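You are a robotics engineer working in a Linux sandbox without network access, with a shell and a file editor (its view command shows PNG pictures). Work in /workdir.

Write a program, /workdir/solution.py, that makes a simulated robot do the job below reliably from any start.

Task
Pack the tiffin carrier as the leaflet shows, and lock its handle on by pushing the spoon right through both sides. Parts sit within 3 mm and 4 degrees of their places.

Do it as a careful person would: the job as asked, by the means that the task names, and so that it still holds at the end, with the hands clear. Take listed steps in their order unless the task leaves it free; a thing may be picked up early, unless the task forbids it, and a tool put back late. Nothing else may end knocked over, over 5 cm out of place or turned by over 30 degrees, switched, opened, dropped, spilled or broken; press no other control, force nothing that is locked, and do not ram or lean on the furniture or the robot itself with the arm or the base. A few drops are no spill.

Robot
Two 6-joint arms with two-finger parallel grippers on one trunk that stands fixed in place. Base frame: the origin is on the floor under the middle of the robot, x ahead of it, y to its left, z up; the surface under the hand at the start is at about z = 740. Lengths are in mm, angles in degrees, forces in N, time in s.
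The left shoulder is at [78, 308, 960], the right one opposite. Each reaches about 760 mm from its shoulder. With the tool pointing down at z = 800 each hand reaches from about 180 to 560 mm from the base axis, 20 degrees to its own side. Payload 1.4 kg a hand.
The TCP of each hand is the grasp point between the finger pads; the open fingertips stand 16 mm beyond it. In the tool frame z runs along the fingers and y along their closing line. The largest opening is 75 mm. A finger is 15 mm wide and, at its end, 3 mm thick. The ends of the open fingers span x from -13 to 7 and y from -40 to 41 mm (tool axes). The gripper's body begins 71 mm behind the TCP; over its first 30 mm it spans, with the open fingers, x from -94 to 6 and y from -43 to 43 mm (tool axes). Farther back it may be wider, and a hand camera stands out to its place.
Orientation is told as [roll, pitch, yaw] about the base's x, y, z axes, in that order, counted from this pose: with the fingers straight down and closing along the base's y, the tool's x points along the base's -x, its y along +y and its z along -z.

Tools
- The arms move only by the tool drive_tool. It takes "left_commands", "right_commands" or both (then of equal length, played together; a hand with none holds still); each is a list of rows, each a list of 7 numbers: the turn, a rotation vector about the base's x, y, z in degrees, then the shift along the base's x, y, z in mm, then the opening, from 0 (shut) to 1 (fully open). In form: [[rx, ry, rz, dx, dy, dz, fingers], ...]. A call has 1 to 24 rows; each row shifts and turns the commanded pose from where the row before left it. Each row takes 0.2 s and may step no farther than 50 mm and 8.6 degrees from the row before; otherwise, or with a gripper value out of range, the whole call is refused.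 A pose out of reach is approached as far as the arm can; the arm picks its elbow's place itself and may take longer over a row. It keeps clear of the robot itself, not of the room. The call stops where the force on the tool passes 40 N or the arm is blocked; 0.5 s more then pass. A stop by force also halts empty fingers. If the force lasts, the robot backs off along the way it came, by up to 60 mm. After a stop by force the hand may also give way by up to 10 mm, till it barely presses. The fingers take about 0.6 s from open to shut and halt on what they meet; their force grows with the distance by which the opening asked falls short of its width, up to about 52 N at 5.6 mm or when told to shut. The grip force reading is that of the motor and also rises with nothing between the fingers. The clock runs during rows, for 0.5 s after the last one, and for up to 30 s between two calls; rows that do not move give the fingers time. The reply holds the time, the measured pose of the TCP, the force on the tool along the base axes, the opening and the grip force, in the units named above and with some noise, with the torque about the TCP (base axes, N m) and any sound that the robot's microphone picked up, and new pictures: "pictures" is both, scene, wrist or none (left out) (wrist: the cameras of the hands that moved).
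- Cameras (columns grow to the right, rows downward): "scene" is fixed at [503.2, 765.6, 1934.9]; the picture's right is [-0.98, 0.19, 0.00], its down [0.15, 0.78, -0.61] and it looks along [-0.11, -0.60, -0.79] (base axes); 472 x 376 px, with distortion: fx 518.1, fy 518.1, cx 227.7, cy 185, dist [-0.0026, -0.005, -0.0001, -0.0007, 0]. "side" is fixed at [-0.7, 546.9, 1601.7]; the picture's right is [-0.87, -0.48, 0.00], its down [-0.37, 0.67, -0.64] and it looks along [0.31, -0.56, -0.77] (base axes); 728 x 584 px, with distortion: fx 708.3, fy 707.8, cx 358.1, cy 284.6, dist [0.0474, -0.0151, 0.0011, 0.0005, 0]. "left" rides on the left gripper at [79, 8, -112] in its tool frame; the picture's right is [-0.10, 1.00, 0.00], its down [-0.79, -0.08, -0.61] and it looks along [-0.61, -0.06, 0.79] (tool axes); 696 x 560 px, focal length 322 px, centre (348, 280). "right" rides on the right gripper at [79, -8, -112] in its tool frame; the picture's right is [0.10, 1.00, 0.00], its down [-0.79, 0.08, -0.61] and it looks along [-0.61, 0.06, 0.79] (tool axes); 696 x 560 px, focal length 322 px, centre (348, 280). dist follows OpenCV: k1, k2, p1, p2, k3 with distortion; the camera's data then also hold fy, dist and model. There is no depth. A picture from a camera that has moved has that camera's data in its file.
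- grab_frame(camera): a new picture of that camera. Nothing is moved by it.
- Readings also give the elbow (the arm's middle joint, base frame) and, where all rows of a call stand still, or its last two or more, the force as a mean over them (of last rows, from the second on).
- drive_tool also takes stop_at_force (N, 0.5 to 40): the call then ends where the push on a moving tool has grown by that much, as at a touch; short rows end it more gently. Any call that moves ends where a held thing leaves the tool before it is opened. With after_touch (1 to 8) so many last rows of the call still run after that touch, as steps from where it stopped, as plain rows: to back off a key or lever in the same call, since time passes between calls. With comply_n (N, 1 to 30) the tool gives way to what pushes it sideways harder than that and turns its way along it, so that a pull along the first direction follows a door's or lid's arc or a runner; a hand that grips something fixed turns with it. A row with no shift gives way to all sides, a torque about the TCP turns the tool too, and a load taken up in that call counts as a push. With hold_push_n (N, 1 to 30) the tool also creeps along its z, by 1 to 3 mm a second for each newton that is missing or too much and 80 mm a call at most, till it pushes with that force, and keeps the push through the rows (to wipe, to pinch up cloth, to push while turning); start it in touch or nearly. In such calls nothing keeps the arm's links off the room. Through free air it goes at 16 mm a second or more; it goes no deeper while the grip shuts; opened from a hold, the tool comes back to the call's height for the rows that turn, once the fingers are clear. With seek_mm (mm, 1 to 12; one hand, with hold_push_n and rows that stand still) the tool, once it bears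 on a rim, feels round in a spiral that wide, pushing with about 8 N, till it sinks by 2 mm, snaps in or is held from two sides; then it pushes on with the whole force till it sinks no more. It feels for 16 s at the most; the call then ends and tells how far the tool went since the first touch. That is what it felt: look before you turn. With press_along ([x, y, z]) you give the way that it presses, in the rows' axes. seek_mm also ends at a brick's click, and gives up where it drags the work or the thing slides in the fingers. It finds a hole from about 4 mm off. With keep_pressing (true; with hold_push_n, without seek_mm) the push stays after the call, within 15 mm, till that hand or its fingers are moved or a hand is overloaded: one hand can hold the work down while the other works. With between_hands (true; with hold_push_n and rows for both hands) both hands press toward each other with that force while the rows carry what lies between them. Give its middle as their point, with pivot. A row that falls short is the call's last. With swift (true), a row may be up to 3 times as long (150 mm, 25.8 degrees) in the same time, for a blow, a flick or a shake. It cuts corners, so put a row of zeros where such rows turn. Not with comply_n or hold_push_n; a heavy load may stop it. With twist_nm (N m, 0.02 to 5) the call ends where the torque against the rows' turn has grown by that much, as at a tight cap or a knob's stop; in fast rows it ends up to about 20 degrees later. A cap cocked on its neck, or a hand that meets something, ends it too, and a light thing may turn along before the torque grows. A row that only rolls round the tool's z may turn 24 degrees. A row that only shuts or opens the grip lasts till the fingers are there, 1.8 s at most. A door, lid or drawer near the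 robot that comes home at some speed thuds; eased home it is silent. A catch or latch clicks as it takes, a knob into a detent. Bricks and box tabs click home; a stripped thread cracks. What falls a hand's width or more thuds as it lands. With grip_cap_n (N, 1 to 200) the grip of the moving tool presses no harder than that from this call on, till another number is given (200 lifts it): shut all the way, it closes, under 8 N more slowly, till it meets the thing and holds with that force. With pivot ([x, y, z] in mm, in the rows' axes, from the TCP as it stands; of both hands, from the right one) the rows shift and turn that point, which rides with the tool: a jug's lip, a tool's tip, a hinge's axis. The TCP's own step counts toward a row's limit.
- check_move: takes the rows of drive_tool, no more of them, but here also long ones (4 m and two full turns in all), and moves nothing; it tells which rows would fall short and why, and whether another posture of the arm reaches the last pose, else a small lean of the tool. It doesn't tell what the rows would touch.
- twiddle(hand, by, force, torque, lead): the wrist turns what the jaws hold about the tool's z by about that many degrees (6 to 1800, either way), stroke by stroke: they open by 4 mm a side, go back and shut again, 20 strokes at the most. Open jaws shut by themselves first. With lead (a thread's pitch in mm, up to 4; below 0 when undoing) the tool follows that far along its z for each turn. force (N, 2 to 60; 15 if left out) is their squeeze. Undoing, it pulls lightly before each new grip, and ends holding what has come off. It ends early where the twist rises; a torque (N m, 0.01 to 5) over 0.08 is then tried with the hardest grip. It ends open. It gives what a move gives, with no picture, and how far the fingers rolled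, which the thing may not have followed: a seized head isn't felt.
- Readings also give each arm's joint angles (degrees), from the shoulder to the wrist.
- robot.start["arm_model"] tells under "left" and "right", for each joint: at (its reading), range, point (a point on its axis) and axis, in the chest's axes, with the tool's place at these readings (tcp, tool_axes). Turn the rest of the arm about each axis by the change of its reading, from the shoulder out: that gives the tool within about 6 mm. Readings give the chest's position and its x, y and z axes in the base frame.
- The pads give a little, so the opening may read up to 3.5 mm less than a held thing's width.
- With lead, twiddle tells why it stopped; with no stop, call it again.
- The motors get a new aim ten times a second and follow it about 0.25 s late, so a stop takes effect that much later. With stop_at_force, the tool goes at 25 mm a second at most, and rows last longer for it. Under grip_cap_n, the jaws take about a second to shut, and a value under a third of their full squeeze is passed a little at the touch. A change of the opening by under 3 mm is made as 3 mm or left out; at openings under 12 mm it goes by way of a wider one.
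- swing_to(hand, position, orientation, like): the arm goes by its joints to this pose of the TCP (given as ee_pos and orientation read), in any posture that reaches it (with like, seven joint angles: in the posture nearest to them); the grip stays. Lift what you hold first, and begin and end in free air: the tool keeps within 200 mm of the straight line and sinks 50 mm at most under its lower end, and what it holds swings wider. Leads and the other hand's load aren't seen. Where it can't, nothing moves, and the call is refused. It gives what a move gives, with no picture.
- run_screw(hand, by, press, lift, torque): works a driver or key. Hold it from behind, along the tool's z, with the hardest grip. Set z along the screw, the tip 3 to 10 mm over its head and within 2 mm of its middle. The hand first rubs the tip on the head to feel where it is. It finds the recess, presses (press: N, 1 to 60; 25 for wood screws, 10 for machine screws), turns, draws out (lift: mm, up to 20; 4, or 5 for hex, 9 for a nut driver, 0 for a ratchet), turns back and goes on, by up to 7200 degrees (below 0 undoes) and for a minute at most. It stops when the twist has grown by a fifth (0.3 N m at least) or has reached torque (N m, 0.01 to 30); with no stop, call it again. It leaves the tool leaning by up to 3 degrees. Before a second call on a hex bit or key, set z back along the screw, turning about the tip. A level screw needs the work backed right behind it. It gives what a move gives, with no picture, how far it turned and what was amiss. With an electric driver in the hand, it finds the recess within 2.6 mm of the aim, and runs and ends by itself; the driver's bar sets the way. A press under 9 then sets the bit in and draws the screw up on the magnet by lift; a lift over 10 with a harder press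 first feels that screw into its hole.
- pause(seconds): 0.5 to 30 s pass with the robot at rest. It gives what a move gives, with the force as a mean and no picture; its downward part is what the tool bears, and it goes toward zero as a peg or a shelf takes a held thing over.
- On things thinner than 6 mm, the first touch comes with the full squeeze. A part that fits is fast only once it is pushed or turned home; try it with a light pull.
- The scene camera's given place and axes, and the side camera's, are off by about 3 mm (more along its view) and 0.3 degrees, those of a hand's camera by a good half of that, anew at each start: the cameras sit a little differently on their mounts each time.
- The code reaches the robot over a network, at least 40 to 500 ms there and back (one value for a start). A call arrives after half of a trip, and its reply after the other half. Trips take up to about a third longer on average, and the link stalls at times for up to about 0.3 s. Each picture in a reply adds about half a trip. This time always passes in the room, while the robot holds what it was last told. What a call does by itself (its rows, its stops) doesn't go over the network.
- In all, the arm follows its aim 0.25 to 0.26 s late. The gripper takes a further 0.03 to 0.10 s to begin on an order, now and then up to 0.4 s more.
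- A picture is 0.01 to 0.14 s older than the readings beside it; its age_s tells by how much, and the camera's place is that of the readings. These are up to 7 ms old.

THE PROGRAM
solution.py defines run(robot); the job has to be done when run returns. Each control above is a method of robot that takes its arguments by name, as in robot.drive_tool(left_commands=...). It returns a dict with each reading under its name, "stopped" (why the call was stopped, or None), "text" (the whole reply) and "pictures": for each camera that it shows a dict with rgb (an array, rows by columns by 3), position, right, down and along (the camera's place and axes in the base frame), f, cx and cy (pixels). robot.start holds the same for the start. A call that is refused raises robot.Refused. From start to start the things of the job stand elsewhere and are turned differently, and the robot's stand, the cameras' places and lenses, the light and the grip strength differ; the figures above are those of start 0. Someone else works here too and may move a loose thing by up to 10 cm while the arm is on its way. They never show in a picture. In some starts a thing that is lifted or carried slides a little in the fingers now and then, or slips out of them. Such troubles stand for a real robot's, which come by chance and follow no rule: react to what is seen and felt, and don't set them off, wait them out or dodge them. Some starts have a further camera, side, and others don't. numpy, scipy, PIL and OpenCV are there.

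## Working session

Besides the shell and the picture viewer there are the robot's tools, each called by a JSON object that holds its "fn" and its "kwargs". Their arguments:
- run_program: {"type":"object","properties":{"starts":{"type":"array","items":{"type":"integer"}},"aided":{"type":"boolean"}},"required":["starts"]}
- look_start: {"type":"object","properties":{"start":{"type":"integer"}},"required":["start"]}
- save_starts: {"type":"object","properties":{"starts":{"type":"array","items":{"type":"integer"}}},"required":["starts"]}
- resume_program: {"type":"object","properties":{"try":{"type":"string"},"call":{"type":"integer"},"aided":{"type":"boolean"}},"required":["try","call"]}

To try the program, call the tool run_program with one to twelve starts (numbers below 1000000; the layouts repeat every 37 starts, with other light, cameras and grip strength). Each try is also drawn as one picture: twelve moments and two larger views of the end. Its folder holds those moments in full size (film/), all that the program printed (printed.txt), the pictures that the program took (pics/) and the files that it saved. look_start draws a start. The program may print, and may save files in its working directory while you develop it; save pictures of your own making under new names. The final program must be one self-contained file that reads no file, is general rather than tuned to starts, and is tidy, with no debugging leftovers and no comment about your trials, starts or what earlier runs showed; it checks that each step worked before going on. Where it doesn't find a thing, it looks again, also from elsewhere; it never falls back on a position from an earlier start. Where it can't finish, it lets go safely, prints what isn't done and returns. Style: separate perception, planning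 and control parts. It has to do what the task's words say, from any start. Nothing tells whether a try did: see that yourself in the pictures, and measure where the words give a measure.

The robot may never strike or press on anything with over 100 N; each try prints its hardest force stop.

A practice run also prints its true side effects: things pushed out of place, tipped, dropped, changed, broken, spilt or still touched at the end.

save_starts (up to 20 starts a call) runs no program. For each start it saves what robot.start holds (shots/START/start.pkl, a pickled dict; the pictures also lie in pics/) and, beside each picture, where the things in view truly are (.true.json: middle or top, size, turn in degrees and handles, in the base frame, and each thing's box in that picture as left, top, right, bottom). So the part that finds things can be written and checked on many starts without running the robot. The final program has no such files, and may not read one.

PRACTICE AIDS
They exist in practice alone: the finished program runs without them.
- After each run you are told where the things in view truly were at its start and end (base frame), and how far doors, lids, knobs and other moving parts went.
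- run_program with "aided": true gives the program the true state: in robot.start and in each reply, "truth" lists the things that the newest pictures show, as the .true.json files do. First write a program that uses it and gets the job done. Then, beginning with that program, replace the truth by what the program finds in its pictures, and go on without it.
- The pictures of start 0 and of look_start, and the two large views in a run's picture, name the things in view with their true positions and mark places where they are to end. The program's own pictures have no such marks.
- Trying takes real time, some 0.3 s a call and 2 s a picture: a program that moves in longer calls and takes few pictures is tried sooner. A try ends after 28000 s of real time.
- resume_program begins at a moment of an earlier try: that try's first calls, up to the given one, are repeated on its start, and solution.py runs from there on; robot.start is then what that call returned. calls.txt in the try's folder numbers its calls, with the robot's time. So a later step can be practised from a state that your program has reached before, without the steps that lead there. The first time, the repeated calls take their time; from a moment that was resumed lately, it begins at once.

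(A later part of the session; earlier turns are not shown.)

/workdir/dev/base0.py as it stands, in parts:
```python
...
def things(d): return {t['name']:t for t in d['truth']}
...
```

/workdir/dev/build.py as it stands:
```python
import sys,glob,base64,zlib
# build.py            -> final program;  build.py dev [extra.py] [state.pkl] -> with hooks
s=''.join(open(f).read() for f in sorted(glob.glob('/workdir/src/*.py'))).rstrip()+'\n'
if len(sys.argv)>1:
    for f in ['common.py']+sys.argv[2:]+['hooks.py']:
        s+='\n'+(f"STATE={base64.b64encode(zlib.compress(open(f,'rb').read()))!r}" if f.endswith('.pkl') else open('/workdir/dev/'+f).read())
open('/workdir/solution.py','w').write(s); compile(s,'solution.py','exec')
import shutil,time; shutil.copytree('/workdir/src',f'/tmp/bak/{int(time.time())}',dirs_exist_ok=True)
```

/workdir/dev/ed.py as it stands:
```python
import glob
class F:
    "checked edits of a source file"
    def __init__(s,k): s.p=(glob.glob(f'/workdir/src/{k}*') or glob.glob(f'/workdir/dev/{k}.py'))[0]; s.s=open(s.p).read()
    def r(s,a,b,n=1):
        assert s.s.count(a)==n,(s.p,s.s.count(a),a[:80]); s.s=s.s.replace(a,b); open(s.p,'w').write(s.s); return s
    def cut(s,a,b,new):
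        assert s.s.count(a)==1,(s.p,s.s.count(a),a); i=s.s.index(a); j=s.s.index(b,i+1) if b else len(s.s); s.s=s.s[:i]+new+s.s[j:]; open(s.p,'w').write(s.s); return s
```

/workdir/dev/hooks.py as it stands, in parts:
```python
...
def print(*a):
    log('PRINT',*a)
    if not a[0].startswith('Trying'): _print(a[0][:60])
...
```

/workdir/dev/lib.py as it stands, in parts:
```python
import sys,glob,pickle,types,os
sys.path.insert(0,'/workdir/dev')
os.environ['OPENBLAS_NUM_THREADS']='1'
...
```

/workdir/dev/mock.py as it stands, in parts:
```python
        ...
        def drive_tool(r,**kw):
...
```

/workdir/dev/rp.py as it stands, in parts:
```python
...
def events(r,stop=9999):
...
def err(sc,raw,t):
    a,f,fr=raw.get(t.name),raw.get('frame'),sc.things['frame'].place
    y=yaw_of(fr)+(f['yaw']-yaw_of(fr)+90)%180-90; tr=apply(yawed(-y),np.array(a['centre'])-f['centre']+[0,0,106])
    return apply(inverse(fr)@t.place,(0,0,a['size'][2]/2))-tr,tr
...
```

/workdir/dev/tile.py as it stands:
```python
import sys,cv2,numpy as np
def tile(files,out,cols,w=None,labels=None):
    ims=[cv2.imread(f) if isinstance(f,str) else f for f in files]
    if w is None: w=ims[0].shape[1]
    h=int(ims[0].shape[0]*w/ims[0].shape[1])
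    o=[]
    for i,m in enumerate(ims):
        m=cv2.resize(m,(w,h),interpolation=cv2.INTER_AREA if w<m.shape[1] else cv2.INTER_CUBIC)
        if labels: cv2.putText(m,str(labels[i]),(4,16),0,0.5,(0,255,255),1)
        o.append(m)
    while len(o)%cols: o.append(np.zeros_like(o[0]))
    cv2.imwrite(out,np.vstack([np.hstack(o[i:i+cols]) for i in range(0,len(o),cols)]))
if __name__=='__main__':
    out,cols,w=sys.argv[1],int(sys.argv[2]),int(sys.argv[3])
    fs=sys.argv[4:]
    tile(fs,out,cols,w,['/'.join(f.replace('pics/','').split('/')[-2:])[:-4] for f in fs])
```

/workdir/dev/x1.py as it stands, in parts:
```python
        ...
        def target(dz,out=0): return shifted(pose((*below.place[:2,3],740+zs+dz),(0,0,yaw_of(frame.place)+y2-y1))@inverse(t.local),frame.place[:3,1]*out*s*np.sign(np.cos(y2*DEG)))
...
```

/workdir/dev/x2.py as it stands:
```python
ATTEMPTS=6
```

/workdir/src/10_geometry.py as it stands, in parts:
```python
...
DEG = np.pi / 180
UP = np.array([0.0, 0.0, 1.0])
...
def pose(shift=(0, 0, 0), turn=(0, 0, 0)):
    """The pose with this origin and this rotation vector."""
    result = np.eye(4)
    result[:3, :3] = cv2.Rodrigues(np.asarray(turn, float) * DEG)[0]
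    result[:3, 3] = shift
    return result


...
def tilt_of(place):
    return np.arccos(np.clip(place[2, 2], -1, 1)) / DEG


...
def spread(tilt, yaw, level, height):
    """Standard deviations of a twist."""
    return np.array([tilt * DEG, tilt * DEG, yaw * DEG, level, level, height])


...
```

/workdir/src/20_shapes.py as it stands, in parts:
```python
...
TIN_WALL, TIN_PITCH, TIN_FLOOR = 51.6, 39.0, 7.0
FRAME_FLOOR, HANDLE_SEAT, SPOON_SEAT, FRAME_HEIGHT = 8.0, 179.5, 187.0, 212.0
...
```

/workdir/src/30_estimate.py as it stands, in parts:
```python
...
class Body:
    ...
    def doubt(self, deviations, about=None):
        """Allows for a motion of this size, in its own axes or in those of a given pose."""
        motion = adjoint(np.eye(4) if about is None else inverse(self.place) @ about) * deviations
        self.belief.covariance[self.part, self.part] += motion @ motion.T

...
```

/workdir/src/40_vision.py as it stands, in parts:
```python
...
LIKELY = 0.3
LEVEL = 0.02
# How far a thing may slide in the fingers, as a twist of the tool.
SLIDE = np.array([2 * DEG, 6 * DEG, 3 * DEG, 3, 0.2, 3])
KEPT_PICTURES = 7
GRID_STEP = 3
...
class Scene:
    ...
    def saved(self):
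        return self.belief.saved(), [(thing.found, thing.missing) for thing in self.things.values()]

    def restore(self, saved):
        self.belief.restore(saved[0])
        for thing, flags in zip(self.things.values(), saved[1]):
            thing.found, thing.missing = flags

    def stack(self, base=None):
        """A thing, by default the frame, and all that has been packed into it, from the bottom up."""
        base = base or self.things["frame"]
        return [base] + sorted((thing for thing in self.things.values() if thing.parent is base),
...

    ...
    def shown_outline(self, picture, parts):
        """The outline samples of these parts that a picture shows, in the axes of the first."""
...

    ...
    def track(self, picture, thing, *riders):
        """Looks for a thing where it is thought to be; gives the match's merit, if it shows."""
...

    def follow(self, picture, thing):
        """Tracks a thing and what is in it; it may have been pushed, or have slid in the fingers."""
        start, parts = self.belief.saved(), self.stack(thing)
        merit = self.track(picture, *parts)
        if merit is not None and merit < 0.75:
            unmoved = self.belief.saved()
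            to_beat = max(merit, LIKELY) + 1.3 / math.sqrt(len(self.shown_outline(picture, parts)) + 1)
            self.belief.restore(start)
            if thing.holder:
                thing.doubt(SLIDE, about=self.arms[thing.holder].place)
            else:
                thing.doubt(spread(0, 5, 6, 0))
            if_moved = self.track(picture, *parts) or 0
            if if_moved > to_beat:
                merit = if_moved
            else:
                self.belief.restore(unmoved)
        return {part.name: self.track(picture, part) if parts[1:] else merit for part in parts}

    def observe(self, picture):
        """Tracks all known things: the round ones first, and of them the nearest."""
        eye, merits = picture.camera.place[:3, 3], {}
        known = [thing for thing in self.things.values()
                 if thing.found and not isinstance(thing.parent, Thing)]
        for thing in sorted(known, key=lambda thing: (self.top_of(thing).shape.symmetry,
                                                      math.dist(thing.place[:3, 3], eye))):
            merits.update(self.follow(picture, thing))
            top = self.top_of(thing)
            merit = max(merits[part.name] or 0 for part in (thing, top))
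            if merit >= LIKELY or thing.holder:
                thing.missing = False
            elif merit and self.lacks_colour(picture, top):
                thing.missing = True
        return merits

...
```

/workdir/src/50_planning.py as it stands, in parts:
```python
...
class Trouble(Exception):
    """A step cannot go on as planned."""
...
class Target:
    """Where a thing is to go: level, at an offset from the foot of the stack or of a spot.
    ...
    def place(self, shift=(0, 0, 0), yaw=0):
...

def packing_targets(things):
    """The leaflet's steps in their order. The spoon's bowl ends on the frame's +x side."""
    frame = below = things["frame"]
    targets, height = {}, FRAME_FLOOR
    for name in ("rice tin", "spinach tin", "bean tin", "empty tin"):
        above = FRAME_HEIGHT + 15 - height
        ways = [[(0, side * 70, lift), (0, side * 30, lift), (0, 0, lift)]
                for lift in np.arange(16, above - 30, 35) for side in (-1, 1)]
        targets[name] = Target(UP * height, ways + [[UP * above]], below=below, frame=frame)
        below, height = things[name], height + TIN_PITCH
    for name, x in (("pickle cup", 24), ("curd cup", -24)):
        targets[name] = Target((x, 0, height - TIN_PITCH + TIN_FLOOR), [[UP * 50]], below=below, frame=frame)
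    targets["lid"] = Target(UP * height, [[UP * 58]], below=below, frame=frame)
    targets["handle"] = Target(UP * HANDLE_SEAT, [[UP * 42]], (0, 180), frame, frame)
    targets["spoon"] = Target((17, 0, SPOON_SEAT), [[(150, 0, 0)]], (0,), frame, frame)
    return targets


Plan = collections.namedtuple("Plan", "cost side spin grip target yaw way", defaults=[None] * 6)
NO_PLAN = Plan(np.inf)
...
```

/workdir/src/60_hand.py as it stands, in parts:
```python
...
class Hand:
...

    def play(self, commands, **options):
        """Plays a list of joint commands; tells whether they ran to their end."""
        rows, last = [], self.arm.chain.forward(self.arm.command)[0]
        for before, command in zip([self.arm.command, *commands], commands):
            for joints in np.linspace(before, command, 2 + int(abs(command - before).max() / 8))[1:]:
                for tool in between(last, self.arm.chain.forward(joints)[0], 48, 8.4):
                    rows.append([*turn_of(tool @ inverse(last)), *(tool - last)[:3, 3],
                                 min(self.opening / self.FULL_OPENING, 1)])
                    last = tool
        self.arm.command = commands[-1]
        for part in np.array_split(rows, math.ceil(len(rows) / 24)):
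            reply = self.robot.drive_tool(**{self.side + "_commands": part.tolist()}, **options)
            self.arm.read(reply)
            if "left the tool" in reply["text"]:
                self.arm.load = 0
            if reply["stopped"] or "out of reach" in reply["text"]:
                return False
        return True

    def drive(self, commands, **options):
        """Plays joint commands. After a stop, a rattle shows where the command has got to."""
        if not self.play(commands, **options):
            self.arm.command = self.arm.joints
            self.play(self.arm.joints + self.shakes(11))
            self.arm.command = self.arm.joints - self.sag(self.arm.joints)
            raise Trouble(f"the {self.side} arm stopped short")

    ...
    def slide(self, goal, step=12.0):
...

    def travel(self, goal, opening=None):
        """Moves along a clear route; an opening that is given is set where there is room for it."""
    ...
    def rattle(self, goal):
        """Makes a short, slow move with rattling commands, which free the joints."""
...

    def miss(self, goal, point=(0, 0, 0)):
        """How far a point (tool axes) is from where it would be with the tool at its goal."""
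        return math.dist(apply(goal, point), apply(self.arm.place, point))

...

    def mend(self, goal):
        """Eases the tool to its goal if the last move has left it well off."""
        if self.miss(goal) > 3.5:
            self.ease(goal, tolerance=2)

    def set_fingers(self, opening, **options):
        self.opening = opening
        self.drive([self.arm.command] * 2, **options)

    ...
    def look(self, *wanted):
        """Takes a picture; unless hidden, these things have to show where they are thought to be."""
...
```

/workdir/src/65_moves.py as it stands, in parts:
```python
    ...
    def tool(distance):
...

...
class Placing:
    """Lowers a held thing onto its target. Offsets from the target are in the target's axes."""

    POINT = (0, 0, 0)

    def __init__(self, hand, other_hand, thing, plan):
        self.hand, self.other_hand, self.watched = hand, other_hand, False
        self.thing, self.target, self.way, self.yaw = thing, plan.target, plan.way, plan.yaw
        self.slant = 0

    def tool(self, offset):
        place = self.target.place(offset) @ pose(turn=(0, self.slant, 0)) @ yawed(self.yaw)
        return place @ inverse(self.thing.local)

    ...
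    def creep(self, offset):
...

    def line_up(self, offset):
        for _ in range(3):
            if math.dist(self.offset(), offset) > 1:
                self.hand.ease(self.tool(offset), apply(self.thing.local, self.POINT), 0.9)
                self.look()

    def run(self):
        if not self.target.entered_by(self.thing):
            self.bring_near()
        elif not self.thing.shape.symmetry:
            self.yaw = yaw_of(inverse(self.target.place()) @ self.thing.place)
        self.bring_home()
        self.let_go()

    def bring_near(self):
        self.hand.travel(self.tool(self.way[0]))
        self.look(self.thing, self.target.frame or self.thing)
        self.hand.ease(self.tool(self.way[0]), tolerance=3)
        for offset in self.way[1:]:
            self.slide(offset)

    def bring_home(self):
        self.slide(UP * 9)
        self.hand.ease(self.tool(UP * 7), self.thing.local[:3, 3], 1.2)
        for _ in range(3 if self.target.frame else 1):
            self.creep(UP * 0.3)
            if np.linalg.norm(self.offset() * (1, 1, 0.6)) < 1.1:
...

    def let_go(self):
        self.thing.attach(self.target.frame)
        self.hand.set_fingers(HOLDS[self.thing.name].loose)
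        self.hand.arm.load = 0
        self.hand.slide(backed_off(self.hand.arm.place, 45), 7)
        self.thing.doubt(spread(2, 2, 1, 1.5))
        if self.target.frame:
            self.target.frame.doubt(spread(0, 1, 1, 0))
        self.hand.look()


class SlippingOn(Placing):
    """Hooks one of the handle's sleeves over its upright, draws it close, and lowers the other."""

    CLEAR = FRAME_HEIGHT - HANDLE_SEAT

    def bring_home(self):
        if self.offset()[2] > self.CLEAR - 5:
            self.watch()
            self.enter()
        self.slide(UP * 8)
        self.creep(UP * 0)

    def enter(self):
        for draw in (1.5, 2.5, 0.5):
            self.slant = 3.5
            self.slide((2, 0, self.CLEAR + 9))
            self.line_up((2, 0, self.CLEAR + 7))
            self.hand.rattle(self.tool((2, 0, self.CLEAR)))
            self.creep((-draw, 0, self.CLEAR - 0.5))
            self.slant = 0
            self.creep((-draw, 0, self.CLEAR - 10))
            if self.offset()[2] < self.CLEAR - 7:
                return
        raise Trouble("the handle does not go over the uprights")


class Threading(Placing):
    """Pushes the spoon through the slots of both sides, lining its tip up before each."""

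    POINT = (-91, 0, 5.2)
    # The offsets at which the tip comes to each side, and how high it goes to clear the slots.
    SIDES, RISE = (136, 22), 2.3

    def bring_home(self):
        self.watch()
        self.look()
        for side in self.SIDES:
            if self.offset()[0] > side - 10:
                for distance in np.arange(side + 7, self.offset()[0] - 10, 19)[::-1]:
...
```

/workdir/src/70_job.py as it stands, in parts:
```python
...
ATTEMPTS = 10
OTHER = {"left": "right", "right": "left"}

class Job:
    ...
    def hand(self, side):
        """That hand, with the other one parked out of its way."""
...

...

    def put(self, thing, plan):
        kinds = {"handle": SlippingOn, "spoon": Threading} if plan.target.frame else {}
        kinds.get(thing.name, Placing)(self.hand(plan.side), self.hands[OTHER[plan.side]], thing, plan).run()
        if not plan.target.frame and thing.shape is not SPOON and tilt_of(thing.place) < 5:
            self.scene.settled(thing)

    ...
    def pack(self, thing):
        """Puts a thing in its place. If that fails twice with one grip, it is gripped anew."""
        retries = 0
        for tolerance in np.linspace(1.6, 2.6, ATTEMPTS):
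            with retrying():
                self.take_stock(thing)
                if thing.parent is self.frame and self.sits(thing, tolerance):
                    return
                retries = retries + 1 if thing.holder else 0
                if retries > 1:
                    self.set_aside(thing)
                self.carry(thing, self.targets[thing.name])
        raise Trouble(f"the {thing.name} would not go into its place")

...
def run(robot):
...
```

```bash
cd /workdir && cat > /tmp/e1.py <<'E'
import sys; sys.path.insert(0,'/workdir/dev')
from ed import F
F('50').cut('def packing_targets(things):','Plan = collections','''def side_ways(height):
    """The ways in between the uprights to a place at that height, from either side."""
    return [[(0, side * 70, lift), (0, side * 30, lift), (0, 0, lift)]
            for lift in np.arange(16, FRAME_HEIGHT - 15 - height, 35) for side in (-1, 1)]


def packing_targets(things):
    """The leaflet's steps in their order. The spoon's bowl ends on the frame's +x side."""
    frame = below = things["frame"]
    targets, height = {}, FRAME_FLOOR
    for name in ("rice tin", "spinach tin", "bean tin", "empty tin"):
        targets[name] = Target(UP * height, side_ways(height), below=below, frame=frame)
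        below, height = things[name], height + TIN_PITCH
    for name, x in (("pickle cup", 24), ("curd cup", -24)):
        offset = x, 0, height - TIN_PITCH + TIN_FLOOR
        targets[name] = Target(offset, [[UP * 50]], below=below, frame=frame)
    targets["lid"] = Target(UP * height, side_ways(height), below=below, frame=frame)
    targets["handle"] = Target(UP * HANDLE_SEAT, [[UP * 42]], (0, 180), frame, frame)
    targets["spoon"] = Target((17, 0, SPOON_SEAT), [[(150, 0, 0)]], (0,), frame, frame)
    return targets


''')
F('60').cut('    def miss(self, goal, point','    def mend(','''    def miss(self, goal):
        return math.dist(goal[:3, 3], self.arm.place[:3, 3])

    def ease(self, goal, tolerance=1.0, miss=None):
        """Brings the tool exactly to its goal, in free air; miss() may tell how far off it is."""
        bias, miss = self.bias, miss or functools.partial(self.miss, goal)
        for attempt, gain in enumerate((0.6, 0.4, 0.3, 0.25, 0.2, 0.2)):
            self.bias = self.bias + gain * np.clip(self.rattle(goal), -1, 1)
            if miss() < tolerance + 0.1 * attempt:
                return
        if miss() > tolerance + 4:
            self.bias = bias
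            raise Trouble(f"something holds the {self.side} hand back")

''').r('self.ease(goal, tolerance=2)','self.ease(goal, 2)').r('''            reply = self.robot.drive_tool(**{self.side + "_commands": part.tolist()}, **options)
''','''            try:
                reply = self.robot.drive_tool(**{self.side + "_commands": part.tolist()})
            except self.robot.Refused:
                return False
''').r('def play(self, commands, **options)','def play(self, commands)').r('def drive(self, commands, **options)','def drive(self, commands)').r('self.play(commands, **options)','self.play(commands)').r('def set_fingers(self, opening, **options)','def set_fingers(self, opening)').r('* 2, **options)','* 2)')
f=F('65')
f.r('''    """Lowers a held thing onto its target. Offsets from the target are in the target's axes."""

    POINT = (0, 0, 0)
''','''    """Sets a held thing down on its target. Offsets from the target are in the target's axes."""

    # The point of the thing that is lined up, and how much its misses along each axis count.
    POINT, WEIGHTS = (0, 0, 0), (1, 1, 0.5)
''')
f.cut('    def line_up(self, offset):','    def run(self)','''    def line_up(self, offset, tolerance=0.8):
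        def miss():
            return np.linalg.norm((self.offset() - offset) * self.WEIGHTS)

        for _ in range(3):
            if miss() > tolerance + 0.3:
                self.hand.ease(self.tool(offset), tolerance, miss)
                self.look()

''')
f.cut('    def bring_near(self):','    def let_go(self)','''    def bring_near(self):
        self.hand.travel(self.tool(self.way[0]))
        self.look(*([self.thing, self.target.frame] if self.target.frame else []))
        self.hand.ease(self.tool(self.way[0]), 3)
        for offset in self.way[1:]:
            self.slide(offset)

    def bring_home(self):
        self.slide(UP * 9)
        self.creep(UP * 0)

''')
f.r('''class SlippingOn(Placing):''','''class Nesting(Placing):
    """Centres a round part over the one below, and again just short of resting on it."""

    def bring_home(self):
        self.slide(UP * 9)
        self.line_up(UP * 7, 1.2)
        self.line_up(UP * 1)


class SlippingOn(Placing):''')
f.r('''    CLEAR = FRAME_HEIGHT - HANDLE_SEAT
''','''    WEIGHTS = (1, 1, 0.7)
    CLEAR = FRAME_HEIGHT - HANDLE_SEAT
''').r('    POINT = (-91, 0, 5.2)\n','    POINT, WEIGHTS = (-91, 0, 5.2), (0.4, 1, 0.8)\n')
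F('70').cut('    def put(self, thing, plan):','        if not plan.target.frame and','''    def put(self, thing, plan):
        kind = PACKINGS.get(thing.name, Nesting) if plan.target.frame else Placing
        kind(self.hand(plan.side), self.hands[OTHER[plan.side]], thing, plan).run()
''').r('''OTHER = {''','''PACKINGS = {"handle": SlippingOn, "spoon": Threading}
OTHER = {''').r('np.linspace(1.6, 2.6, ATTEMPTS)','np.linspace(1.5, 2.6, ATTEMPTS)')
F('40').cut('    def follow(self, picture, thing):','    def observe(','''    def follow(self, picture, thing):
        """Tracks a thing and what is in it; it may have been pushed, or moved in the fingers."""
        start, parts = self.belief.saved(), self.stack(thing)
        merit = self.track(picture, *parts)
        if merit is not None and merit < 0.75:
            best, count = self.belief.saved(), len(self.shown_outline(picture, parts))
            to_beat = max(merit, LIKELY) + 1.3 / math.sqrt(count + 1)
            for swing in SWINGS if thing.holder and merit < LIKELY else SWINGS[:1]:
                self.belief.restore(start)
                if thing.holder:
                    thing.local = swing @ thing.local
                    thing.doubt(SLIDE, about=self.arms[thing.holder].place)
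                else:
                    thing.doubt(spread(0, 5, 6, 0))
                if_moved = self.track(picture, *parts) or 0
                if if_moved > to_beat:
                    best, merit, to_beat = self.belief.saved(), if_moved, if_moved
            self.belief.restore(best)
        return {part.name: self.track(picture, part) if parts[1:] else merit for part in parts}

''').r('''# How far a thing may slide in the fingers, as a twist of the tool.
SLIDE = np.array([2 * DEG, 6 * DEG, 3 * DEG, 3, 0.2, 3])
''','''# How far a thing may slide in the fingers, as a twist of the tool, and swing in them when knocked.
SLIDE = np.array([2 * DEG, 6 * DEG, 3 * DEG, 3, 0.2, 3])
SWINGS = [pose(UP * 8, (0, angle, 0)) @ pose(UP * -8) for angle in (0, -18, 18, -36, 36)]
''')
E
python3 /tmp/e1.py && python3 dev/build.py dev x2.py && cat dev/lib.py | head -30 && cat > dev/t.py <<'E'
from rp import *
for n,name,a,res,sc,raw in events('20:45',349):
    if name=='observe' and n>324:
        t=sc.things['lid']; print(n,res['lid'],round(tilt_of(t.place),1),raw['lid']['tilt'],err(sc,raw,t)[0].round(1))
E
cd dev && timeout 500 python3 t.py
```

```text
import sys,glob,pickle,types,os
sys.path.insert(0,'/workdir/dev')
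os.environ['OPENBLAS_NUM_THREADS']='1'
for _f in sorted(glob.glob(os.environ.get('SRC','/workdir/src')+'/*.py')): exec(compile(open(_f).read(),_f,'exec'))
from tile import tile
np.set_printoptions(precision=2,suppress=True,linewidth=200,sign=' ',floatmode='fixed')
exec(compile(open('/workdir/dev/common.py').read(),'/workdir/dev/common.py','exec'))
def replay(path):
    "yields (scene, picture, index) over an exploration log"
    L=pickle.load(open(path,'rb')); sc=Scene(L[0][2]); sc.truth=truth_poses(L[0][2])
    for i,(t,c,d) in enumerate(L):
        if 'truth' in d: sc.truth.update(truth_poses(d))
    for i,(t,c,d) in enumerate(L):
        if t.startswith('move'):
            for h,a in sc.arms.items():
                C=np.eye(4);C[:3,3],C[:3,:3]=c[h]; a.moved(d,C)
        if t.startswith('pic'):
            for h,p in d['pictures'].items():
                if h in sc.arms: yield sc,sc.picture(h,p),i
326 0.7145134339711546 0.4 0 [-0.80  0.20  0.00]
328 0.7534689897446676 0.1 0 [ 0.20 -0.00  1.90]
331 0.8125911494105328 33.2 33 [ 0.50 -0.30  1.40]
338 0.8104823045328542 32.7 32 [ 0.30  0.10  0.70]
345 0.8080430533695735 31.7 31 [-0.10  0.30  0.70]
347 0.8054008943111273 32.0 31 [-0.20  0.40 -0.50]
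349 0.8062641913462799 32.0 31 [-0.00  0.00 -0.30]
```

```bash
cd /workdir && timeout 570 python3 dev/mock.py 2>&1 | sed -E 's/ (ri|sp|be|em|pi|cu|fr):[lr][0-9]+>?//g' | cut -c1-110
```

```text
0 cpu42 sim527 p151 li:r19 ha:l41> ha:r21 
1 cpu39 sim524 p151 li:r21 ha:l44> ha:r23 
2 cpu41 sim512 p151 li:r19 ha:l41> ha:r21 
3 cpu36 sim484 p143 li:r19 ha:l50> ha:r20 
4 cpu20 sim487 p143 li:r19 ha:r30 
5 cpu16 sim502 p143 li:r25 li:r26 ha:l26 
6 cpu12 sim456 p135 li:r18 ha:r30 
7 cpu21 sim494 p142 li:r23 ha:l31 
8 cpu18 sim479 p143 li:r19 ha:r26 
9 cpu13 sim477 p135 li:r19 ha:l35 
10 cpu53 sim526 p151 li:l23 li:l22 ha:l32 
11 cpu13 sim431 p127 li:r19 ha:r26 
12 cpu42 sim489 p143 li:r19 ha:l40> ha:r20 
13 cpu41 sim527 p151 li:r21 ha:l44> ha:r22 
14 cpu39 sim507 p151 li:r19 ha:l43> ha:r21 
15 cpu54 sim482 p143 li:r18 ha:l43> ha:r22 
16 cpu39 sim513 p151 li:r19 ha:l42> ha:r23 
17 cpu19 sim482 p143 li:r19 ha:r21 
18 cpu13 sim462 p135 li:r19 ha:l37 
19 cpu43 sim523 p151 li:r20 ha:l68> ha:r25 
20 cpu13 sim457 p135 li:r19 ha:r28 
21 cpu18 sim485 p143 li:r19 ha:r38 
22 cpu37 sim471 p143 li:r18 ha:r34 
23 cpu39 sim475 p143 li:r22 ha:r44 
24 cpu18 sim477 p143 li:r18 ha:r35 
25 cpu31 sim478 p143 li:r30 ha:l50> ha:r20 
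26 cpu19 sim477 p143 li:r18 ha:r30 
27 cpu16 sim479 p142 li:r28 ha:r30 
28 cpu35 sim488 p143 li:r19 ha:l42> ha:r24 
29 cpu39 sim527 p151 li:r27 ha:l43> ha:r21 
30 cpu12 sim442 p127 li:r19 ha:l35 
31 cpu35 sim515 p151 li:r20 ha:l62> ha:r22 
32 cpu40 sim478 p143 li:r19 ha:l40> ha:r22 
33 cpu18 sim473 p143 li:r20 ha:r30 
34 cpu18 sim499 p143 li:l19 ha:l28 
35 cpu32 sim488 p143 li:r19 ha:l45> ha:r22 
36 cpu11 sim435 p127 li:r23 ha:l39 
```

{"fn": "run_program", "kwargs": {"starts": [90,91,92,94,97,98,99,100,101,102,103,104], "aided": true}}

```text
start 90: the program ran to its end; ended at 1244 s after 539 calls; force stops 0; side effects: none; picture: runs/021_start90/film.png
truly, at the start (base frame, mm): tiffin frame middle [453.0, -72.0, 846.0], turned -95.0 degrees; rice tin middle [405.0, 139.0, 762.0], turned 177.0 degrees; spinach tin middle [294.0, -209.0, 762.0], turned -95.0 degrees; bean tin middle [542.0, 97.0, 762.0], turned -166.0 degrees; empty tin middle [432.0, -241.0, 762.0], turned 92.0 degrees; curd cup middle [538.0, -376.0, 753.0], turned 142.0 degrees; pickle cup middle [379.0, -394.0, 753.0], turned -77.0 degrees; tiffin lid middle [311.0, -49.0, 753.0], turned 91.0 degrees; tiffin handle middle [562.0, 202.0, 774.0], turned -9.0 degrees; locking spoon middle [555.0, -110.0, 760.0], turned -90.0 degrees; spoon rest middle [555.0, -98.0, 750.0], turned -90.0 degrees
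truly, at the end (base frame, mm): tiffin frame middle [440.0, -84.0, 846.0], turned -124.0 degrees; rice tin middle [441.0, -84.0, 770.0], turned 149.0 degrees; spinach tin middle [441.0, -84.0, 809.0], turned -104.0 degrees; bean tin middle [441.0, -84.0, 848.0], turned 135.0 degrees; empty tin middle [442.0, -83.0, 887.0], turned 76.0 degrees; curd cup middle [454.0, -64.0, 885.0], turned -161.0 degrees; pickle cup middle [428.0, -103.0, 885.0], turned -20.0 degrees; tiffin lid middle [441.0, -84.0, 917.0], turned 52.0 degrees; tiffin handle middle [441.0, -83.0, 954.0], turned 56.0 degrees; locking spoon middle [431.0, -98.0, 931.0], turned -124.0 degrees; spoon rest middle [555.0, -98.0, 750.0], turned -90.0 degrees
The carrier is packed and its handle is locked on.

start 91: the program ran to its end; ended at 573 s after 286 calls; force stops 0; side effects: none; picture: runs/021_start91/film.png
truly, at the start (base frame, mm): tiffin frame middle [398.0, -142.0, 846.0], turned 99.0 degrees; rice tin middle [242.0, 148.0, 762.0], turned -91.0 degrees; spinach tin middle [238.0, -213.0, 762.0], turned 154.0 degrees; bean tin middle [485.0, 54.0, 762.0], turned -7.0 degrees; empty tin middle [409.0, -286.0, 762.0], turned -96.0 degrees; curd cup middle [530.0, -421.0, 753.0], turned 15.0 degrees; pickle cup middle [335.0, -465.0, 753.0], turned 49.0 degrees; tiffin lid middle [249.0, -65.0, 753.0], turned -92.0 degrees; tiffin handle middle [365.0, 76.0, 774.0], turned -106.0 degrees; locking spoon middle [510.0, -230.0, 760.0], turned -90.0 degrees; spoon rest middle [510.0, -218.0, 750.0], turned -90.0 degrees; tiffin leaflet middle [672.0, -82.0, 873.0], turned -90.0 degrees
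truly, at the end (base frame, mm): tiffin frame middle [396.0, -141.0, 846.0], turned 55.0 degrees; rice tin middle [397.0, -141.0, 770.0], turned -100.0 degrees; spinach tin middle [397.0, -141.0, 809.0], turned -159.0 degrees; bean tin middle [397.0, -141.0, 848.0], turned -29.0 degrees; empty tin middle [397.0, -140.0, 887.0], turned -68.0 degrees; curd cup middle [530.0, -421.0, 753.0], turned 15.0 degrees; pickle cup middle [383.0, -161.0, 885.0], turned 85.0 degrees; tiffin lid middle [249.0, -65.0, 753.0], turned -92.0 degrees; tiffin handle middle [365.0, 76.0, 774.0], turned -106.0 degrees; locking spoon middle [510.0, -230.0, 760.0], turned -90.0 degrees; spoon rest middle [510.0, -218.0, 750.0], turned -90.0 degrees
Stopped: the curd cup would not go into its place. Not done:

start 92: the program ran to its end; ended at 203 s after 109 calls; force stops 0; side effects: none; picture: runs/021_start92/film.png
truly, at the start (base frame, mm): tiffin frame middle [402.0, -17.0, 846.0], turned -92.0 degrees; rice tin middle [269.0, 224.0, 762.0], turned -7.0 degrees; spinach tin middle [256.0, -87.0, 762.0], turned 167.0 degrees; bean tin middle [400.0, 178.0, 762.0], turned -91.0 degrees; empty tin middle [404.0, -175.0, 762.0], turned -85.0 degrees; curd cup middle [244.0, -310.0, 753.0], turned 171.0 degrees; pickle cup middle [490.0, -307.0, 753.0], turned 75.0 degrees; tiffin lid middle [264.0, 71.0, 753.0], turned 98.0 degrees; tiffin handle middle [656.0, 233.0, 774.0], turned 151.0 degrees; locking spoon middle [529.0, -135.0, 760.0], turned -92.0 degrees; spoon rest middle [529.0, -123.0, 750.0], turned -92.0 degrees; tiffin leaflet middle [675.0, -85.0, 873.0], turned -89.0 degrees
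truly, at the end (base frame, mm): tiffin frame middle [402.0, -17.0, 846.0], turned -92.0 degrees; rice tin middle [243.0, 106.0, 775.0], turned -10.0 degrees; spinach tin middle [256.0, -87.0, 762.0], turned 167.0 degrees; bean tin middle [400.0, 178.0, 762.0], turned -91.0 degrees; empty tin middle [404.0, -175.0, 762.0], turned -85.0 degrees; curd cup middle [244.0, -310.0, 753.0], turned 171.0 degrees; pickle cup middle [490.0, -307.0, 753.0], turned 75.0 degrees; tiffin lid middle [268.0, 61.0, 753.0], turned 97.0 degrees; tiffin handle middle [656.0, 233.0, 774.0], turned 151.0 degrees; locking spoon middle [529.0, -135.0, 760.0], turned -92.0 degrees; spoon rest middle [529.0, -123.0, 750.0], turned -92.0 degrees
Stopped: the rice tin would not go into its place. Not done:

start 94: the program ran to its end; ended at 936 s after 437 calls; force stops 0; side effects: none; picture: runs/021_start94/film.png
truly, at the start (base frame, mm): tiffin frame middle [415.0, -154.0, 846.0], turned -96.0 degrees; rice tin middle [438.0, 28.0, 762.0], turned -92.0 degrees; spinach tin middle [274.0, -187.0, 762.0], turned -96.0 degrees; bean tin middle [256.0, 117.0, 762.0], turned 90.0 degrees; empty tin middle [229.0, -354.0, 762.0], turned 106.0 degrees; curd cup middle [462.0, -436.0, 753.0], turned -172.0 degrees; pickle cup middle [344.0, -348.0, 753.0], turned 121.0 degrees; tiffin lid middle [259.0, -28.0, 753.0], turned -95.0 degrees; tiffin handle middle [427.0, 144.0, 774.0], turned -8.0 degrees; locking spoon middle [516.0, -289.0, 760.0], turned -93.0 degrees; spoon rest middle [517.0, -276.0, 750.0], turned -93.0 degrees
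truly, at the end (base frame, mm): tiffin frame middle [419.0, -149.0, 846.0], turned -131.0 degrees; rice tin middle [419.0, -149.0, 770.0], turned -56.0 degrees; spinach tin middle [419.0, -148.0, 809.0], turned -57.0 degrees; bean tin middle [419.0, -149.0, 848.0], turned 57.0 degrees; empty tin middle [419.0, -149.0, 887.0], turned -86.0 degrees; curd cup middle [434.0, -130.0, 885.0], turned -63.0 degrees; pickle cup middle [403.0, -168.0, 885.0], turned 180.0 degrees; tiffin lid middle [418.0, -149.0, 917.0], turned 178.0 degrees; tiffin handle middle [420.0, -149.0, 954.0], turned 49.0 degrees; locking spoon middle [407.0, -162.0, 931.0], turned -130.0 degrees; spoon rest middle [517.0, -276.0, 750.0], turned -93.0 degrees; tiffin leaflet middle [668.0, -170.0, 873.0], turned -88.0 degrees
The carrier is packed and its handle is locked on.

start 97: the program ran to its end; ended at 1093 s after 500 calls; force stops 0; side effects: none; picture: runs/021_start97/film.png
truly, at the start (base frame, mm): tiffin frame middle [500.0, -12.0, 846.0], turned -77.0 degrees; rice tin middle [363.0, 152.0, 762.0], turned 80.0 degrees; spinach tin middle [468.0, -323.0, 762.0], turned 77.0 degrees; bean tin middle [520.0, 175.0, 762.0], turned 8.0 degrees; empty tin middle [476.0, -167.0, 762.0], turned -97.0 degrees; curd cup middle [355.0, -26.0, 753.0], turned 167.0 degrees; pickle cup middle [341.0, -321.0, 753.0], turned 132.0 degrees; tiffin lid middle [336.0, -162.0, 753.0], turned -170.0 degrees; tiffin handle middle [614.0, 103.0, 774.0], turned -89.0 degrees; locking spoon middle [637.0, -142.0, 760.0], turned -95.0 degrees; spoon rest middle [638.0, -130.0, 750.0], turned -95.0 degrees
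truly, at the end (base frame, mm): tiffin frame middle [409.0, -56.0, 846.0], turned -120.0 degrees; rice tin middle [409.0, -56.0, 770.0], turned -40.0 degrees; spinach tin middle [409.0, -55.0, 809.0], turned 128.0 degrees; bean tin middle [408.0, -56.0, 848.0], turned -36.0 degrees; empty tin middle [408.0, -56.0, 887.0], turned -46.0 degrees; curd cup middle [419.0, -35.0, 885.0], turned 158.0 degrees; pickle cup middle [396.0, -78.0, 885.0], turned -167.0 degrees; tiffin lid middle [407.0, -56.0, 917.0], turned -179.0 degrees; tiffin handle middle [410.0, -56.0, 954.0], turned -120.0 degrees; locking spoon middle [402.0, -70.0, 931.0], turned -121.0 degrees
The carrier is packed and its handle is locked on.

start 98: the program ran to its end; ended at 986 s after 440 calls; force stops 0; side effects: none; picture: runs/021_start98/film.png
truly, at the start (base frame, mm): tiffin frame middle [510.0, -62.0, 846.0], turned -80.0 degrees; rice tin middle [366.0, 211.0, 762.0], turned -147.0 degrees; spinach tin middle [391.0, -280.0, 762.0], turned 110.0 degrees; bean tin middle [534.0, 84.0, 762.0], turned -84.0 degrees; empty tin middle [573.0, -373.0, 762.0], turned 21.0 degrees; curd cup middle [518.0, -248.0, 753.0], turned 38.0 degrees; pickle cup middle [403.0, -401.0, 753.0], turned -88.0 degrees; tiffin lid middle [340.0, -23.0, 753.0], turned -90.0 degrees; tiffin handle middle [522.0, 225.0, 774.0], turned 41.0 degrees; locking spoon middle [615.0, -181.0, 760.0], turned -87.0 degrees; spoon rest middle [614.0, -169.0, 750.0], turned -87.0 degrees
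truly, at the end (base frame, mm): tiffin frame middle [451.0, -108.0, 846.0], turned -131.0 degrees; rice tin middle [450.0, -108.0, 770.0], turned 166.0 degrees; spinach tin middle [450.0, -108.0, 809.0], turned 116.0 degrees; bean tin middle [450.0, -108.0, 848.0], turned -116.0 degrees; empty tin middle [450.0, -108.0, 887.0], turned 53.0 degrees; curd cup middle [466.0, -88.0, 885.0], turned 76.0 degrees; pickle cup middle [434.0, -126.0, 885.0], turned -39.0 degrees; tiffin lid middle [451.0, -108.0, 917.0], turned -112.0 degrees; tiffin handle middle [451.0, -107.0, 954.0], turned 49.0 degrees; locking spoon middle [437.0, -123.0, 931.0], turned -131.0 degrees
The carrier is packed and its handle is locked on.

start 99: the program ran to its end; ended at 1322 s after 595 calls; force stops 0; side effects: none; picture: runs/021_start99/film.png
truly, at the start (base frame, mm): tiffin frame middle [455.0, -141.0, 846.0], turned -94.0 degrees; rice tin middle [308.0, 18.0, 762.0], turned -85.0 degrees; spinach tin middle [300.0, -190.0, 762.0], turned 94.0 degrees; bean tin middle [502.0, 4.0, 762.0], turned -78.0 degrees; empty tin middle [453.0, -303.0, 762.0], turned -83.0 degrees; curd cup middle [565.0, -387.0, 753.0], turned 62.0 degrees; pickle cup middle [341.0, -329.0, 753.0], turned -84.0 degrees; tiffin lid middle [476.0, 157.0, 753.0], turned -153.0 degrees; tiffin handle middle [662.0, 177.0, 774.0], turned 162.0 degrees; locking spoon middle [559.0, -189.0, 760.0], turned -84.0 degrees; spoon rest middle [558.0, -176.0, 750.0], turned -84.0 degrees
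truly, at the end (base frame, mm): tiffin frame middle [443.0, -154.0, 846.0], turned -130.0 degrees; rice tin middle [444.0, -154.0, 770.0], turned -80.0 degrees; spinach tin middle [444.0, -154.0, 809.0], turned 73.0 degrees; bean tin middle [444.0, -155.0, 848.0], turned -80.0 degrees; empty tin middle [443.0, -155.0, 887.0], turned -101.0 degrees; curd cup middle [458.0, -136.0, 885.0], turned 125.0 degrees; pickle cup middle [426.0, -174.0, 885.0], turned -33.0 degrees; tiffin lid middle [443.0, -155.0, 917.0], turned -158.0 degrees; tiffin handle middle [443.0, -153.0, 954.0], turned -130.0 degrees; locking spoon middle [433.0, -165.0, 931.0], turned -129.0 degrees; spoon rest middle [558.0, -176.0, 750.0], turned -84.0 degrees
The carrier is packed and its handle is locked on.

start 100: the program ran to its end; ended at 804 s after 418 calls; force stops 0; side effects: none; picture: runs/021_start100/film.png
truly, at the start (base frame, mm): tiffin frame middle [471.0, -133.0, 846.0], turned -92.0 degrees; rice tin middle [305.0, 142.0, 762.0], turned 88.0 degrees; spinach tin middle [259.0, -229.0, 762.0], turned -111.0 degrees; bean tin middle [485.0, 21.0, 762.0], turned -3.0 degrees; empty tin middle [443.0, -329.0, 762.0], turned 152.0 degrees; curd cup middle [331.0, -429.0, 753.0], turned 85.0 degrees; pickle cup middle [429.0, -454.0, 753.0], turned 102.0 degrees; tiffin lid middle [310.0, -45.0, 753.0], turned -112.0 degrees; tiffin handle middle [440.0, 133.0, 774.0], turned -18.0 degrees; locking spoon middle [567.0, -204.0, 760.0], turned -91.0 degrees; spoon rest middle [567.0, -191.0, 750.0], turned -91.0 degrees
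truly, at the end (base frame, mm): tiffin frame middle [425.0, -133.0, 846.0], turned -132.0 degrees; rice tin middle [424.0, -133.0, 770.0], turned 30.0 degrees; spinach tin middle [425.0, -133.0, 809.0], turned -134.0 degrees; bean tin middle [424.0, -133.0, 848.0], turned -6.0 degrees; empty tin middle [425.0, -132.0, 887.0], turned -166.0 degrees; curd cup middle [441.0, -115.0, 885.0], turned -137.0 degrees; pickle cup middle [409.0, -151.0, 885.0], turned 139.0 degrees; tiffin lid middle [425.0, -132.0, 917.0], turned -134.0 degrees; tiffin handle middle [424.0, -133.0, 954.0], turned 49.0 degrees; locking spoon middle [414.0, -145.0, 931.0], turned -131.0 degrees; spoon rest middle [567.0, -191.0, 750.0], turned -91.0 degrees
The carrier is packed and its handle is locked on.

start 101: the program ran to its end; ended at 999 s after 437 calls; force stops 0; side effects: none; picture: runs/021_start101/film.png
truly, at the start (base frame, mm): tiffin frame middle [418.0, -100.0, 846.0], turned -93.0 degrees; rice tin middle [287.0, 131.0, 762.0], turned 74.0 degrees; spinach tin middle [253.0, -217.0, 762.0], turned -87.0 degrees; bean tin middle [466.0, 54.0, 762.0], turned 20.0 degrees; empty tin middle [400.0, -275.0, 762.0], turned -85.0 degrees; curd cup middle [240.0, -352.0, 753.0], turned 68.0 degrees; pickle cup middle [539.0, -362.0, 753.0], turned -96.0 degrees; tiffin lid middle [207.0, -35.0, 753.0], turned 117.0 degrees; tiffin handle middle [500.0, 166.0, 774.0], turned -173.0 degrees; locking spoon middle [536.0, -230.0, 760.0], turned -89.0 degrees; spoon rest middle [536.0, -217.0, 750.0], turned -89.0 degrees; tiffin leaflet middle [681.0, -116.0, 873.0], turned -91.0 degrees
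truly, at the end (base frame, mm): tiffin frame middle [419.0, -102.0, 846.0], turned -93.0 degrees; rice tin middle [419.0, -103.0, 770.0], turned 101.0 degrees; spinach tin middle [420.0, -103.0, 809.0], turned 88.0 degrees; bean tin middle [420.0, -103.0, 848.0], turned -2.0 degrees; empty tin middle [420.0, -103.0, 887.0], turned -69.0 degrees; curd cup middle [421.0, -78.0, 885.0], turned 154.0 degrees; pickle cup middle [417.0, -126.0, 885.0], turned 91.0 degrees; tiffin lid middle [207.0, -35.0, 753.0], turned 117.0 degrees; tiffin handle middle [500.0, 166.0, 774.0], turned -173.0 degrees; locking spoon middle [536.0, -230.0, 760.0], turned -89.0 degrees; spoon rest middle [536.0, -217.0, 750.0], turned -89.0 degrees
Stopped: the curd cup would not go into its place. Not done:

start 102: the program ran to its end; ended at 979 s after 466 calls; force stops 0; side effects: none; picture: runs/021_start102/film.png
truly, at the start (base frame, mm): tiffin frame middle [518.0, -86.0, 846.0], turned -97.0 degrees; rice tin middle [366.0, 195.0, 762.0], turned -4.0 degrees; spinach tin middle [345.0, -252.0, 762.0], turned -124.0 degrees; bean tin middle [547.0, 89.0, 762.0], turned 26.0 degrees; empty tin middle [520.0, -256.0, 762.0], turned -87.0 degrees; curd cup middle [387.0, -400.0, 753.0], turned 131.0 degrees; pickle cup middle [511.0, -376.0, 753.0], turned -16.0 degrees; tiffin lid middle [355.0, -75.0, 753.0], turned -127.0 degrees; tiffin handle middle [522.0, 230.0, 774.0], turned 149.0 degrees; locking spoon middle [623.0, -124.0, 760.0], turned -92.0 degrees; spoon rest middle [623.0, -112.0, 750.0], turned -92.0 degrees
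truly, at the end (base frame, mm): tiffin frame middle [428.0, -126.0, 846.0], turned -133.0 degrees; rice tin middle [428.0, -125.0, 770.0], turned -53.0 degrees; spinach tin middle [428.0, -125.0, 809.0], turned -144.0 degrees; bean tin middle [428.0, -124.0, 848.0], turned -16.0 degrees; empty tin middle [428.0, -124.0, 887.0], turned -38.0 degrees; curd cup middle [443.0, -108.0, 885.0], turned -115.0 degrees; pickle cup middle [411.0, -142.0, 885.0], turned 32.0 degrees; tiffin lid middle [428.0, -124.0, 917.0], turned -129.0 degrees; tiffin handle middle [403.0, -4.0, 756.0], turned -126.0 degrees; locking spoon middle [623.0, -124.0, 760.0], turned -92.0 degrees
Stopped: the handle would not go into its place. Not done: h

start 103: the program ran to its end; ended at 1142 s after 529 calls; force stops 0; side effects: none; picture: runs/021_start103/film.png
truly, at the start (base frame, mm): tiffin frame middle [403.0, -79.0, 846.0], turned -95.0 degrees; rice tin middle [270.0, 147.0, 762.0], turned -103.0 degrees; spinach tin middle [264.0, -260.0, 762.0], turned 37.0 degrees; bean tin middle [421.0, 140.0, 762.0], turned -116.0 degrees; empty tin middle [421.0, -238.0, 762.0], turned -97.0 degrees; curd cup middle [471.0, -382.0, 753.0], turned -65.0 degrees; pickle cup middle [306.0, -417.0, 753.0], turned -178.0 degrees; tiffin lid middle [227.0, -19.0, 753.0], turned -83.0 degrees; tiffin handle middle [588.0, 186.0, 774.0], turned 7.0 degrees; locking spoon middle [521.0, -133.0, 760.0], turned -89.0 degrees; spoon rest middle [521.0, -120.0, 750.0], turned -89.0 degrees; tiffin leaflet middle [660.0, -127.0, 873.0], turned -89.0 degrees
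truly, at the end (base frame, mm): tiffin frame middle [405.0, -77.0, 846.0], turned -123.0 degrees; rice tin middle [406.0, -77.0, 770.0], turned -111.0 degrees; spinach tin middle [406.0, -77.0, 809.0], turned 171.0 degrees; bean tin middle [406.0, -77.0, 848.0], turned -152.0 degrees; empty tin middle [406.0, -77.0, 887.0], turned -117.0 degrees; pickle cup middle [393.0, -97.0, 885.0], turned -57.0 degrees; tiffin lid middle [406.0, -77.0, 917.0], turned -138.0 degrees; tiffin handle middle [405.0, -77.0, 954.0], turned 57.0 degrees; locking spoon middle [396.0, -94.0, 931.0], turned -123.0 degrees; spoon rest middle [520.0, -120.0, 750.0], turned -89.0 degrees
The carrier is packed and its handle is locked on.

start 104: the program ran to its end; ended at 417 s after 207 calls; force stops 0; side effects: none; picture: runs/021_start104/film.png
truly, at the start (base frame, mm): tiffin frame middle [405.0, -101.0, 846.0], turned -88.0 degrees; rice tin middle [279.0, 155.0, 762.0], turned -157.0 degrees; spinach tin middle [240.0, -212.0, 762.0], turned 127.0 degrees; bean tin middle [442.0, 63.0, 762.0], turned -81.0 degrees; empty tin middle [341.0, -426.0, 762.0], turned 167.0 degrees; curd cup middle [397.0, -216.0, 753.0], turned -123.0 degrees; pickle cup middle [223.0, -395.0, 753.0], turned 72.0 degrees; tiffin lid middle [259.0, -18.0, 753.0], turned 103.0 degrees; tiffin handle middle [584.0, 149.0, 774.0], turned 102.0 degrees; locking spoon middle [517.0, -240.0, 760.0], turned -86.0 degrees; spoon rest middle [516.0, -227.0, 750.0], turned -86.0 degrees
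truly, at the end (base frame, mm): tiffin frame middle [405.0, -101.0, 846.0], turned -88.0 degrees; rice tin middle [405.0, -101.0, 770.0], turned -116.0 degrees; spinach tin middle [405.0, -101.0, 809.0], turned -72.0 degrees; bean tin middle [405.0, -102.0, 848.0], turned -98.0 degrees; empty tin middle [405.0, -101.0, 887.0], turned -47.0 degrees; curd cup middle [397.0, -216.0, 753.0], turned -123.0 degrees; pickle cup middle [227.0, -395.0, 753.0], turned 68.0 degrees; tiffin lid middle [259.0, -18.0, 753.0], turned 103.0 degrees; tiffin handle middle [584.0, 149.0, 774.0], turned 102.0 degrees; locking spoon middle [517.0, -240.0, 760.0], turned -86.0 degrees; spoon rest middle [516.0, -227.0, 750.0], turned -86.0 degrees
Stopped: the pickle cup would not go into its place. Not don
```

```bash
cd /workdir && python3 dev/fin.py 21 | sed -E 's/something holds (the )?/held-/g; s/ [a-z]{2}[0-9]{3}\.[0-9](\/[0-9]+)?//g'; dev/lq 21:91 248 290
```

```text
100 ri1.0 sp0.0 be1.0 em1.0 pi0.2 cu0.2 li1.0 ha1.0 sp0.7 | 
101 ri1.0 sp1.4 be1.4 em1.4 pi0.7 cu0.7 | 94:!spin, 113:held-right ha, 177:!bean, 221:!bean, 372:held-right ha, 374:something in way of righ, 376:something in way of righ, 378:something in way of righ, 386:held-right ha
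102 ri1.0 sp1.0 be2.0 em2.0 pi1.7 cu1.4 li2.0 | 292:!curd, 408:SLIP, 409:right-stop, 425:handle nowhere to be see, 439:handle nowhere to be see, 450:handle ?, 464:handle nowhere to be see
103 ri1.0 sp1.0 be1.0 em1.0 pi1.1 cu0.1 li1.0 ha0.0 sp2.8 | 120:!spin, 277:SLIP, 278:right-stop, 375:held-right ha
104 ri0.0 sp0.0 be1.0 em0.0 | 172:SLIP, 173:right-stop, 180:pickle cup ?, 186:pickle cup ?, 192:pickle cup ?, 198:pickle cup ?, 204:pickle cup ?
90 ri1.0 sp1.0 be1.0 em2.2 pi1.7 cu0.6 li1.0 ha1.4 sp0.5 | 114:!spin, 142:!spin, 260:!empt
91 ri1.0 sp1.0 be1.0 em1.4 pi47.8 | 176:!empt, 239:curd cup ?, 250:curd cup ?, 256:curd cup ?, 267:curd cup ?, 275:curd cup ?, 283:curd cup ?
92 | 33:SLIP, 34:right-stop, 51:rice tin nowhere to be s, 65:rice tin nowhere to be s, 79:rice tin nowhere to be s, 93:rice tin nowhere to be s, 107:rice tin nowhere to be s
94 ri0.0 sp1.0 be0.0 em0.0 pi0.9 cu1.2 li1.0 ha1.0 sp0.9 | 303:held-right ha
97 ri0.0 sp1.0 be1.0 em1.0 pi1.6 cu2.0 li2.0 ha1.0 sp1.7 | 469:!spoo
98 ri1.0 sp1.0 be1.0 em1.0 pi1.3 cu2.0 li0.0 ha1.0 sp3.6 | 126:bean tin ?
99 ri1.0 sp1.0 be1.4 em1.0 pi2.3 cu0.6 li1.0 ha1.0 sp2.2 | 240:!pick, 275:curd cup ?, 440:something in way of righ, 444:handle ?, 474:!hand
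248 slide r[-0.1 1.5 -0.6]
249 look r curd 28 spoo 85 e [153.3 270.4 13.3] t0 true [152.5 270.4 13] t0 250 slide r[1.6 0.8 1.1]
250 PRINT Trying again: the curd cup is not where it was. 251 fingers r 75 -> 75 0 252 travel r[0.9 0.8 2.2]
253 look r lid 62 fram 64 empt 82 curd 31 hand 55 spoo 73 
253 PLAN curd cup right 30 direct yaw 180 t36 way [0 0 50] 254 fingers r 60 -> 60 0.1 255 travel r[1.2 0.5 1]
256 look r curd 28 spoo 76 e [157.1 269.6 13.3] t0 true [152.5 270.4 13] t0
256 PRINT Trying again: the curd cup is not where it was. 257 fingers r 75 -> 75 0 258 travel r[0.9 2.3 0.9]
259 look r lid 62 fram 63 empt 84 hand 56 spoo 73  260 travel r[-0.2 2 0]
261 look r fram 63 empt 81 pick 71 curd 43 spoo 82 
261 PLAN curd cup right 30 direct yaw 180 t36 way [0 0 50] 262 fingers r 60 -> 60 0.1 263 travel r[-0.9 0.8 -2.3]
264 look r curd 31 spoo 72 e [154.9 270.3 13.3] t0 true [152.5 270.4 13] t0 265 slide r[0 0.6 -1.2]
266 look r curd 24 spoo 81 e [154.9 270.2 13.3] t0 true [152.5 270.4 13] t0 267 slide r[0.9 -0.1 0.5]
267 PRINT Trying again: the curd cup is not where it was. 268 fingers r 75 -> 75 0.1 269 travel r[1.1 2.8 0.5]
270 look r lid 62 fram 64 empt 82 hand 53 spoo 74  271 travel r[0.2 2.4 -0.7]
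272 look r fram 63 empt 80 pick 70 curd 49 spoo 79 
272 PLAN curd cup right 30 direct yaw 180 t36 way [0 0 50] 273 fingers r 60 -> 60 0.1 274 travel r[-1.1 1.9 -2.2]
275 look r curd 28 spoo 72 e [153.6 270.7 13.3] t0 true [152.5 270.4 13] t0
275 PRINT Trying again: the curd cup is not where it was. 276 fingers r 75 -> 75 0 277 travel r[1.8 2 -0.8]
278 look r lid 63 fram 65 empt 83 curd? 27 hand 55 spoo 74  279 travel r[-1.4 0.3 -1.7]
280 look r fram 64 empt 80 pick 76 curd 47 spoo 82 
280 PLAN curd cup right 30 direct yaw 180 t36 way [0 0 50] 281 fingers r 60 -> 60 0.1 282 travel r[-0.4 1.3 -2.4]
283 look r curd 29 spoo 76 e [153.4 270.6 13.3] t0 true [152.5 270.4 13] t0
283 PRINT Trying again: the curd cup is not where it was.
283 PRINT Stopped: the curd cup would not go into its place. Not done: curd cup lid handle spoon. 284 travel l[-0.1 0.8 -0.8] 285 fingers r 75 -> 75 0.1 286 travel r[2 3 -0.2] 286 END sim 572.5 real 684 
```

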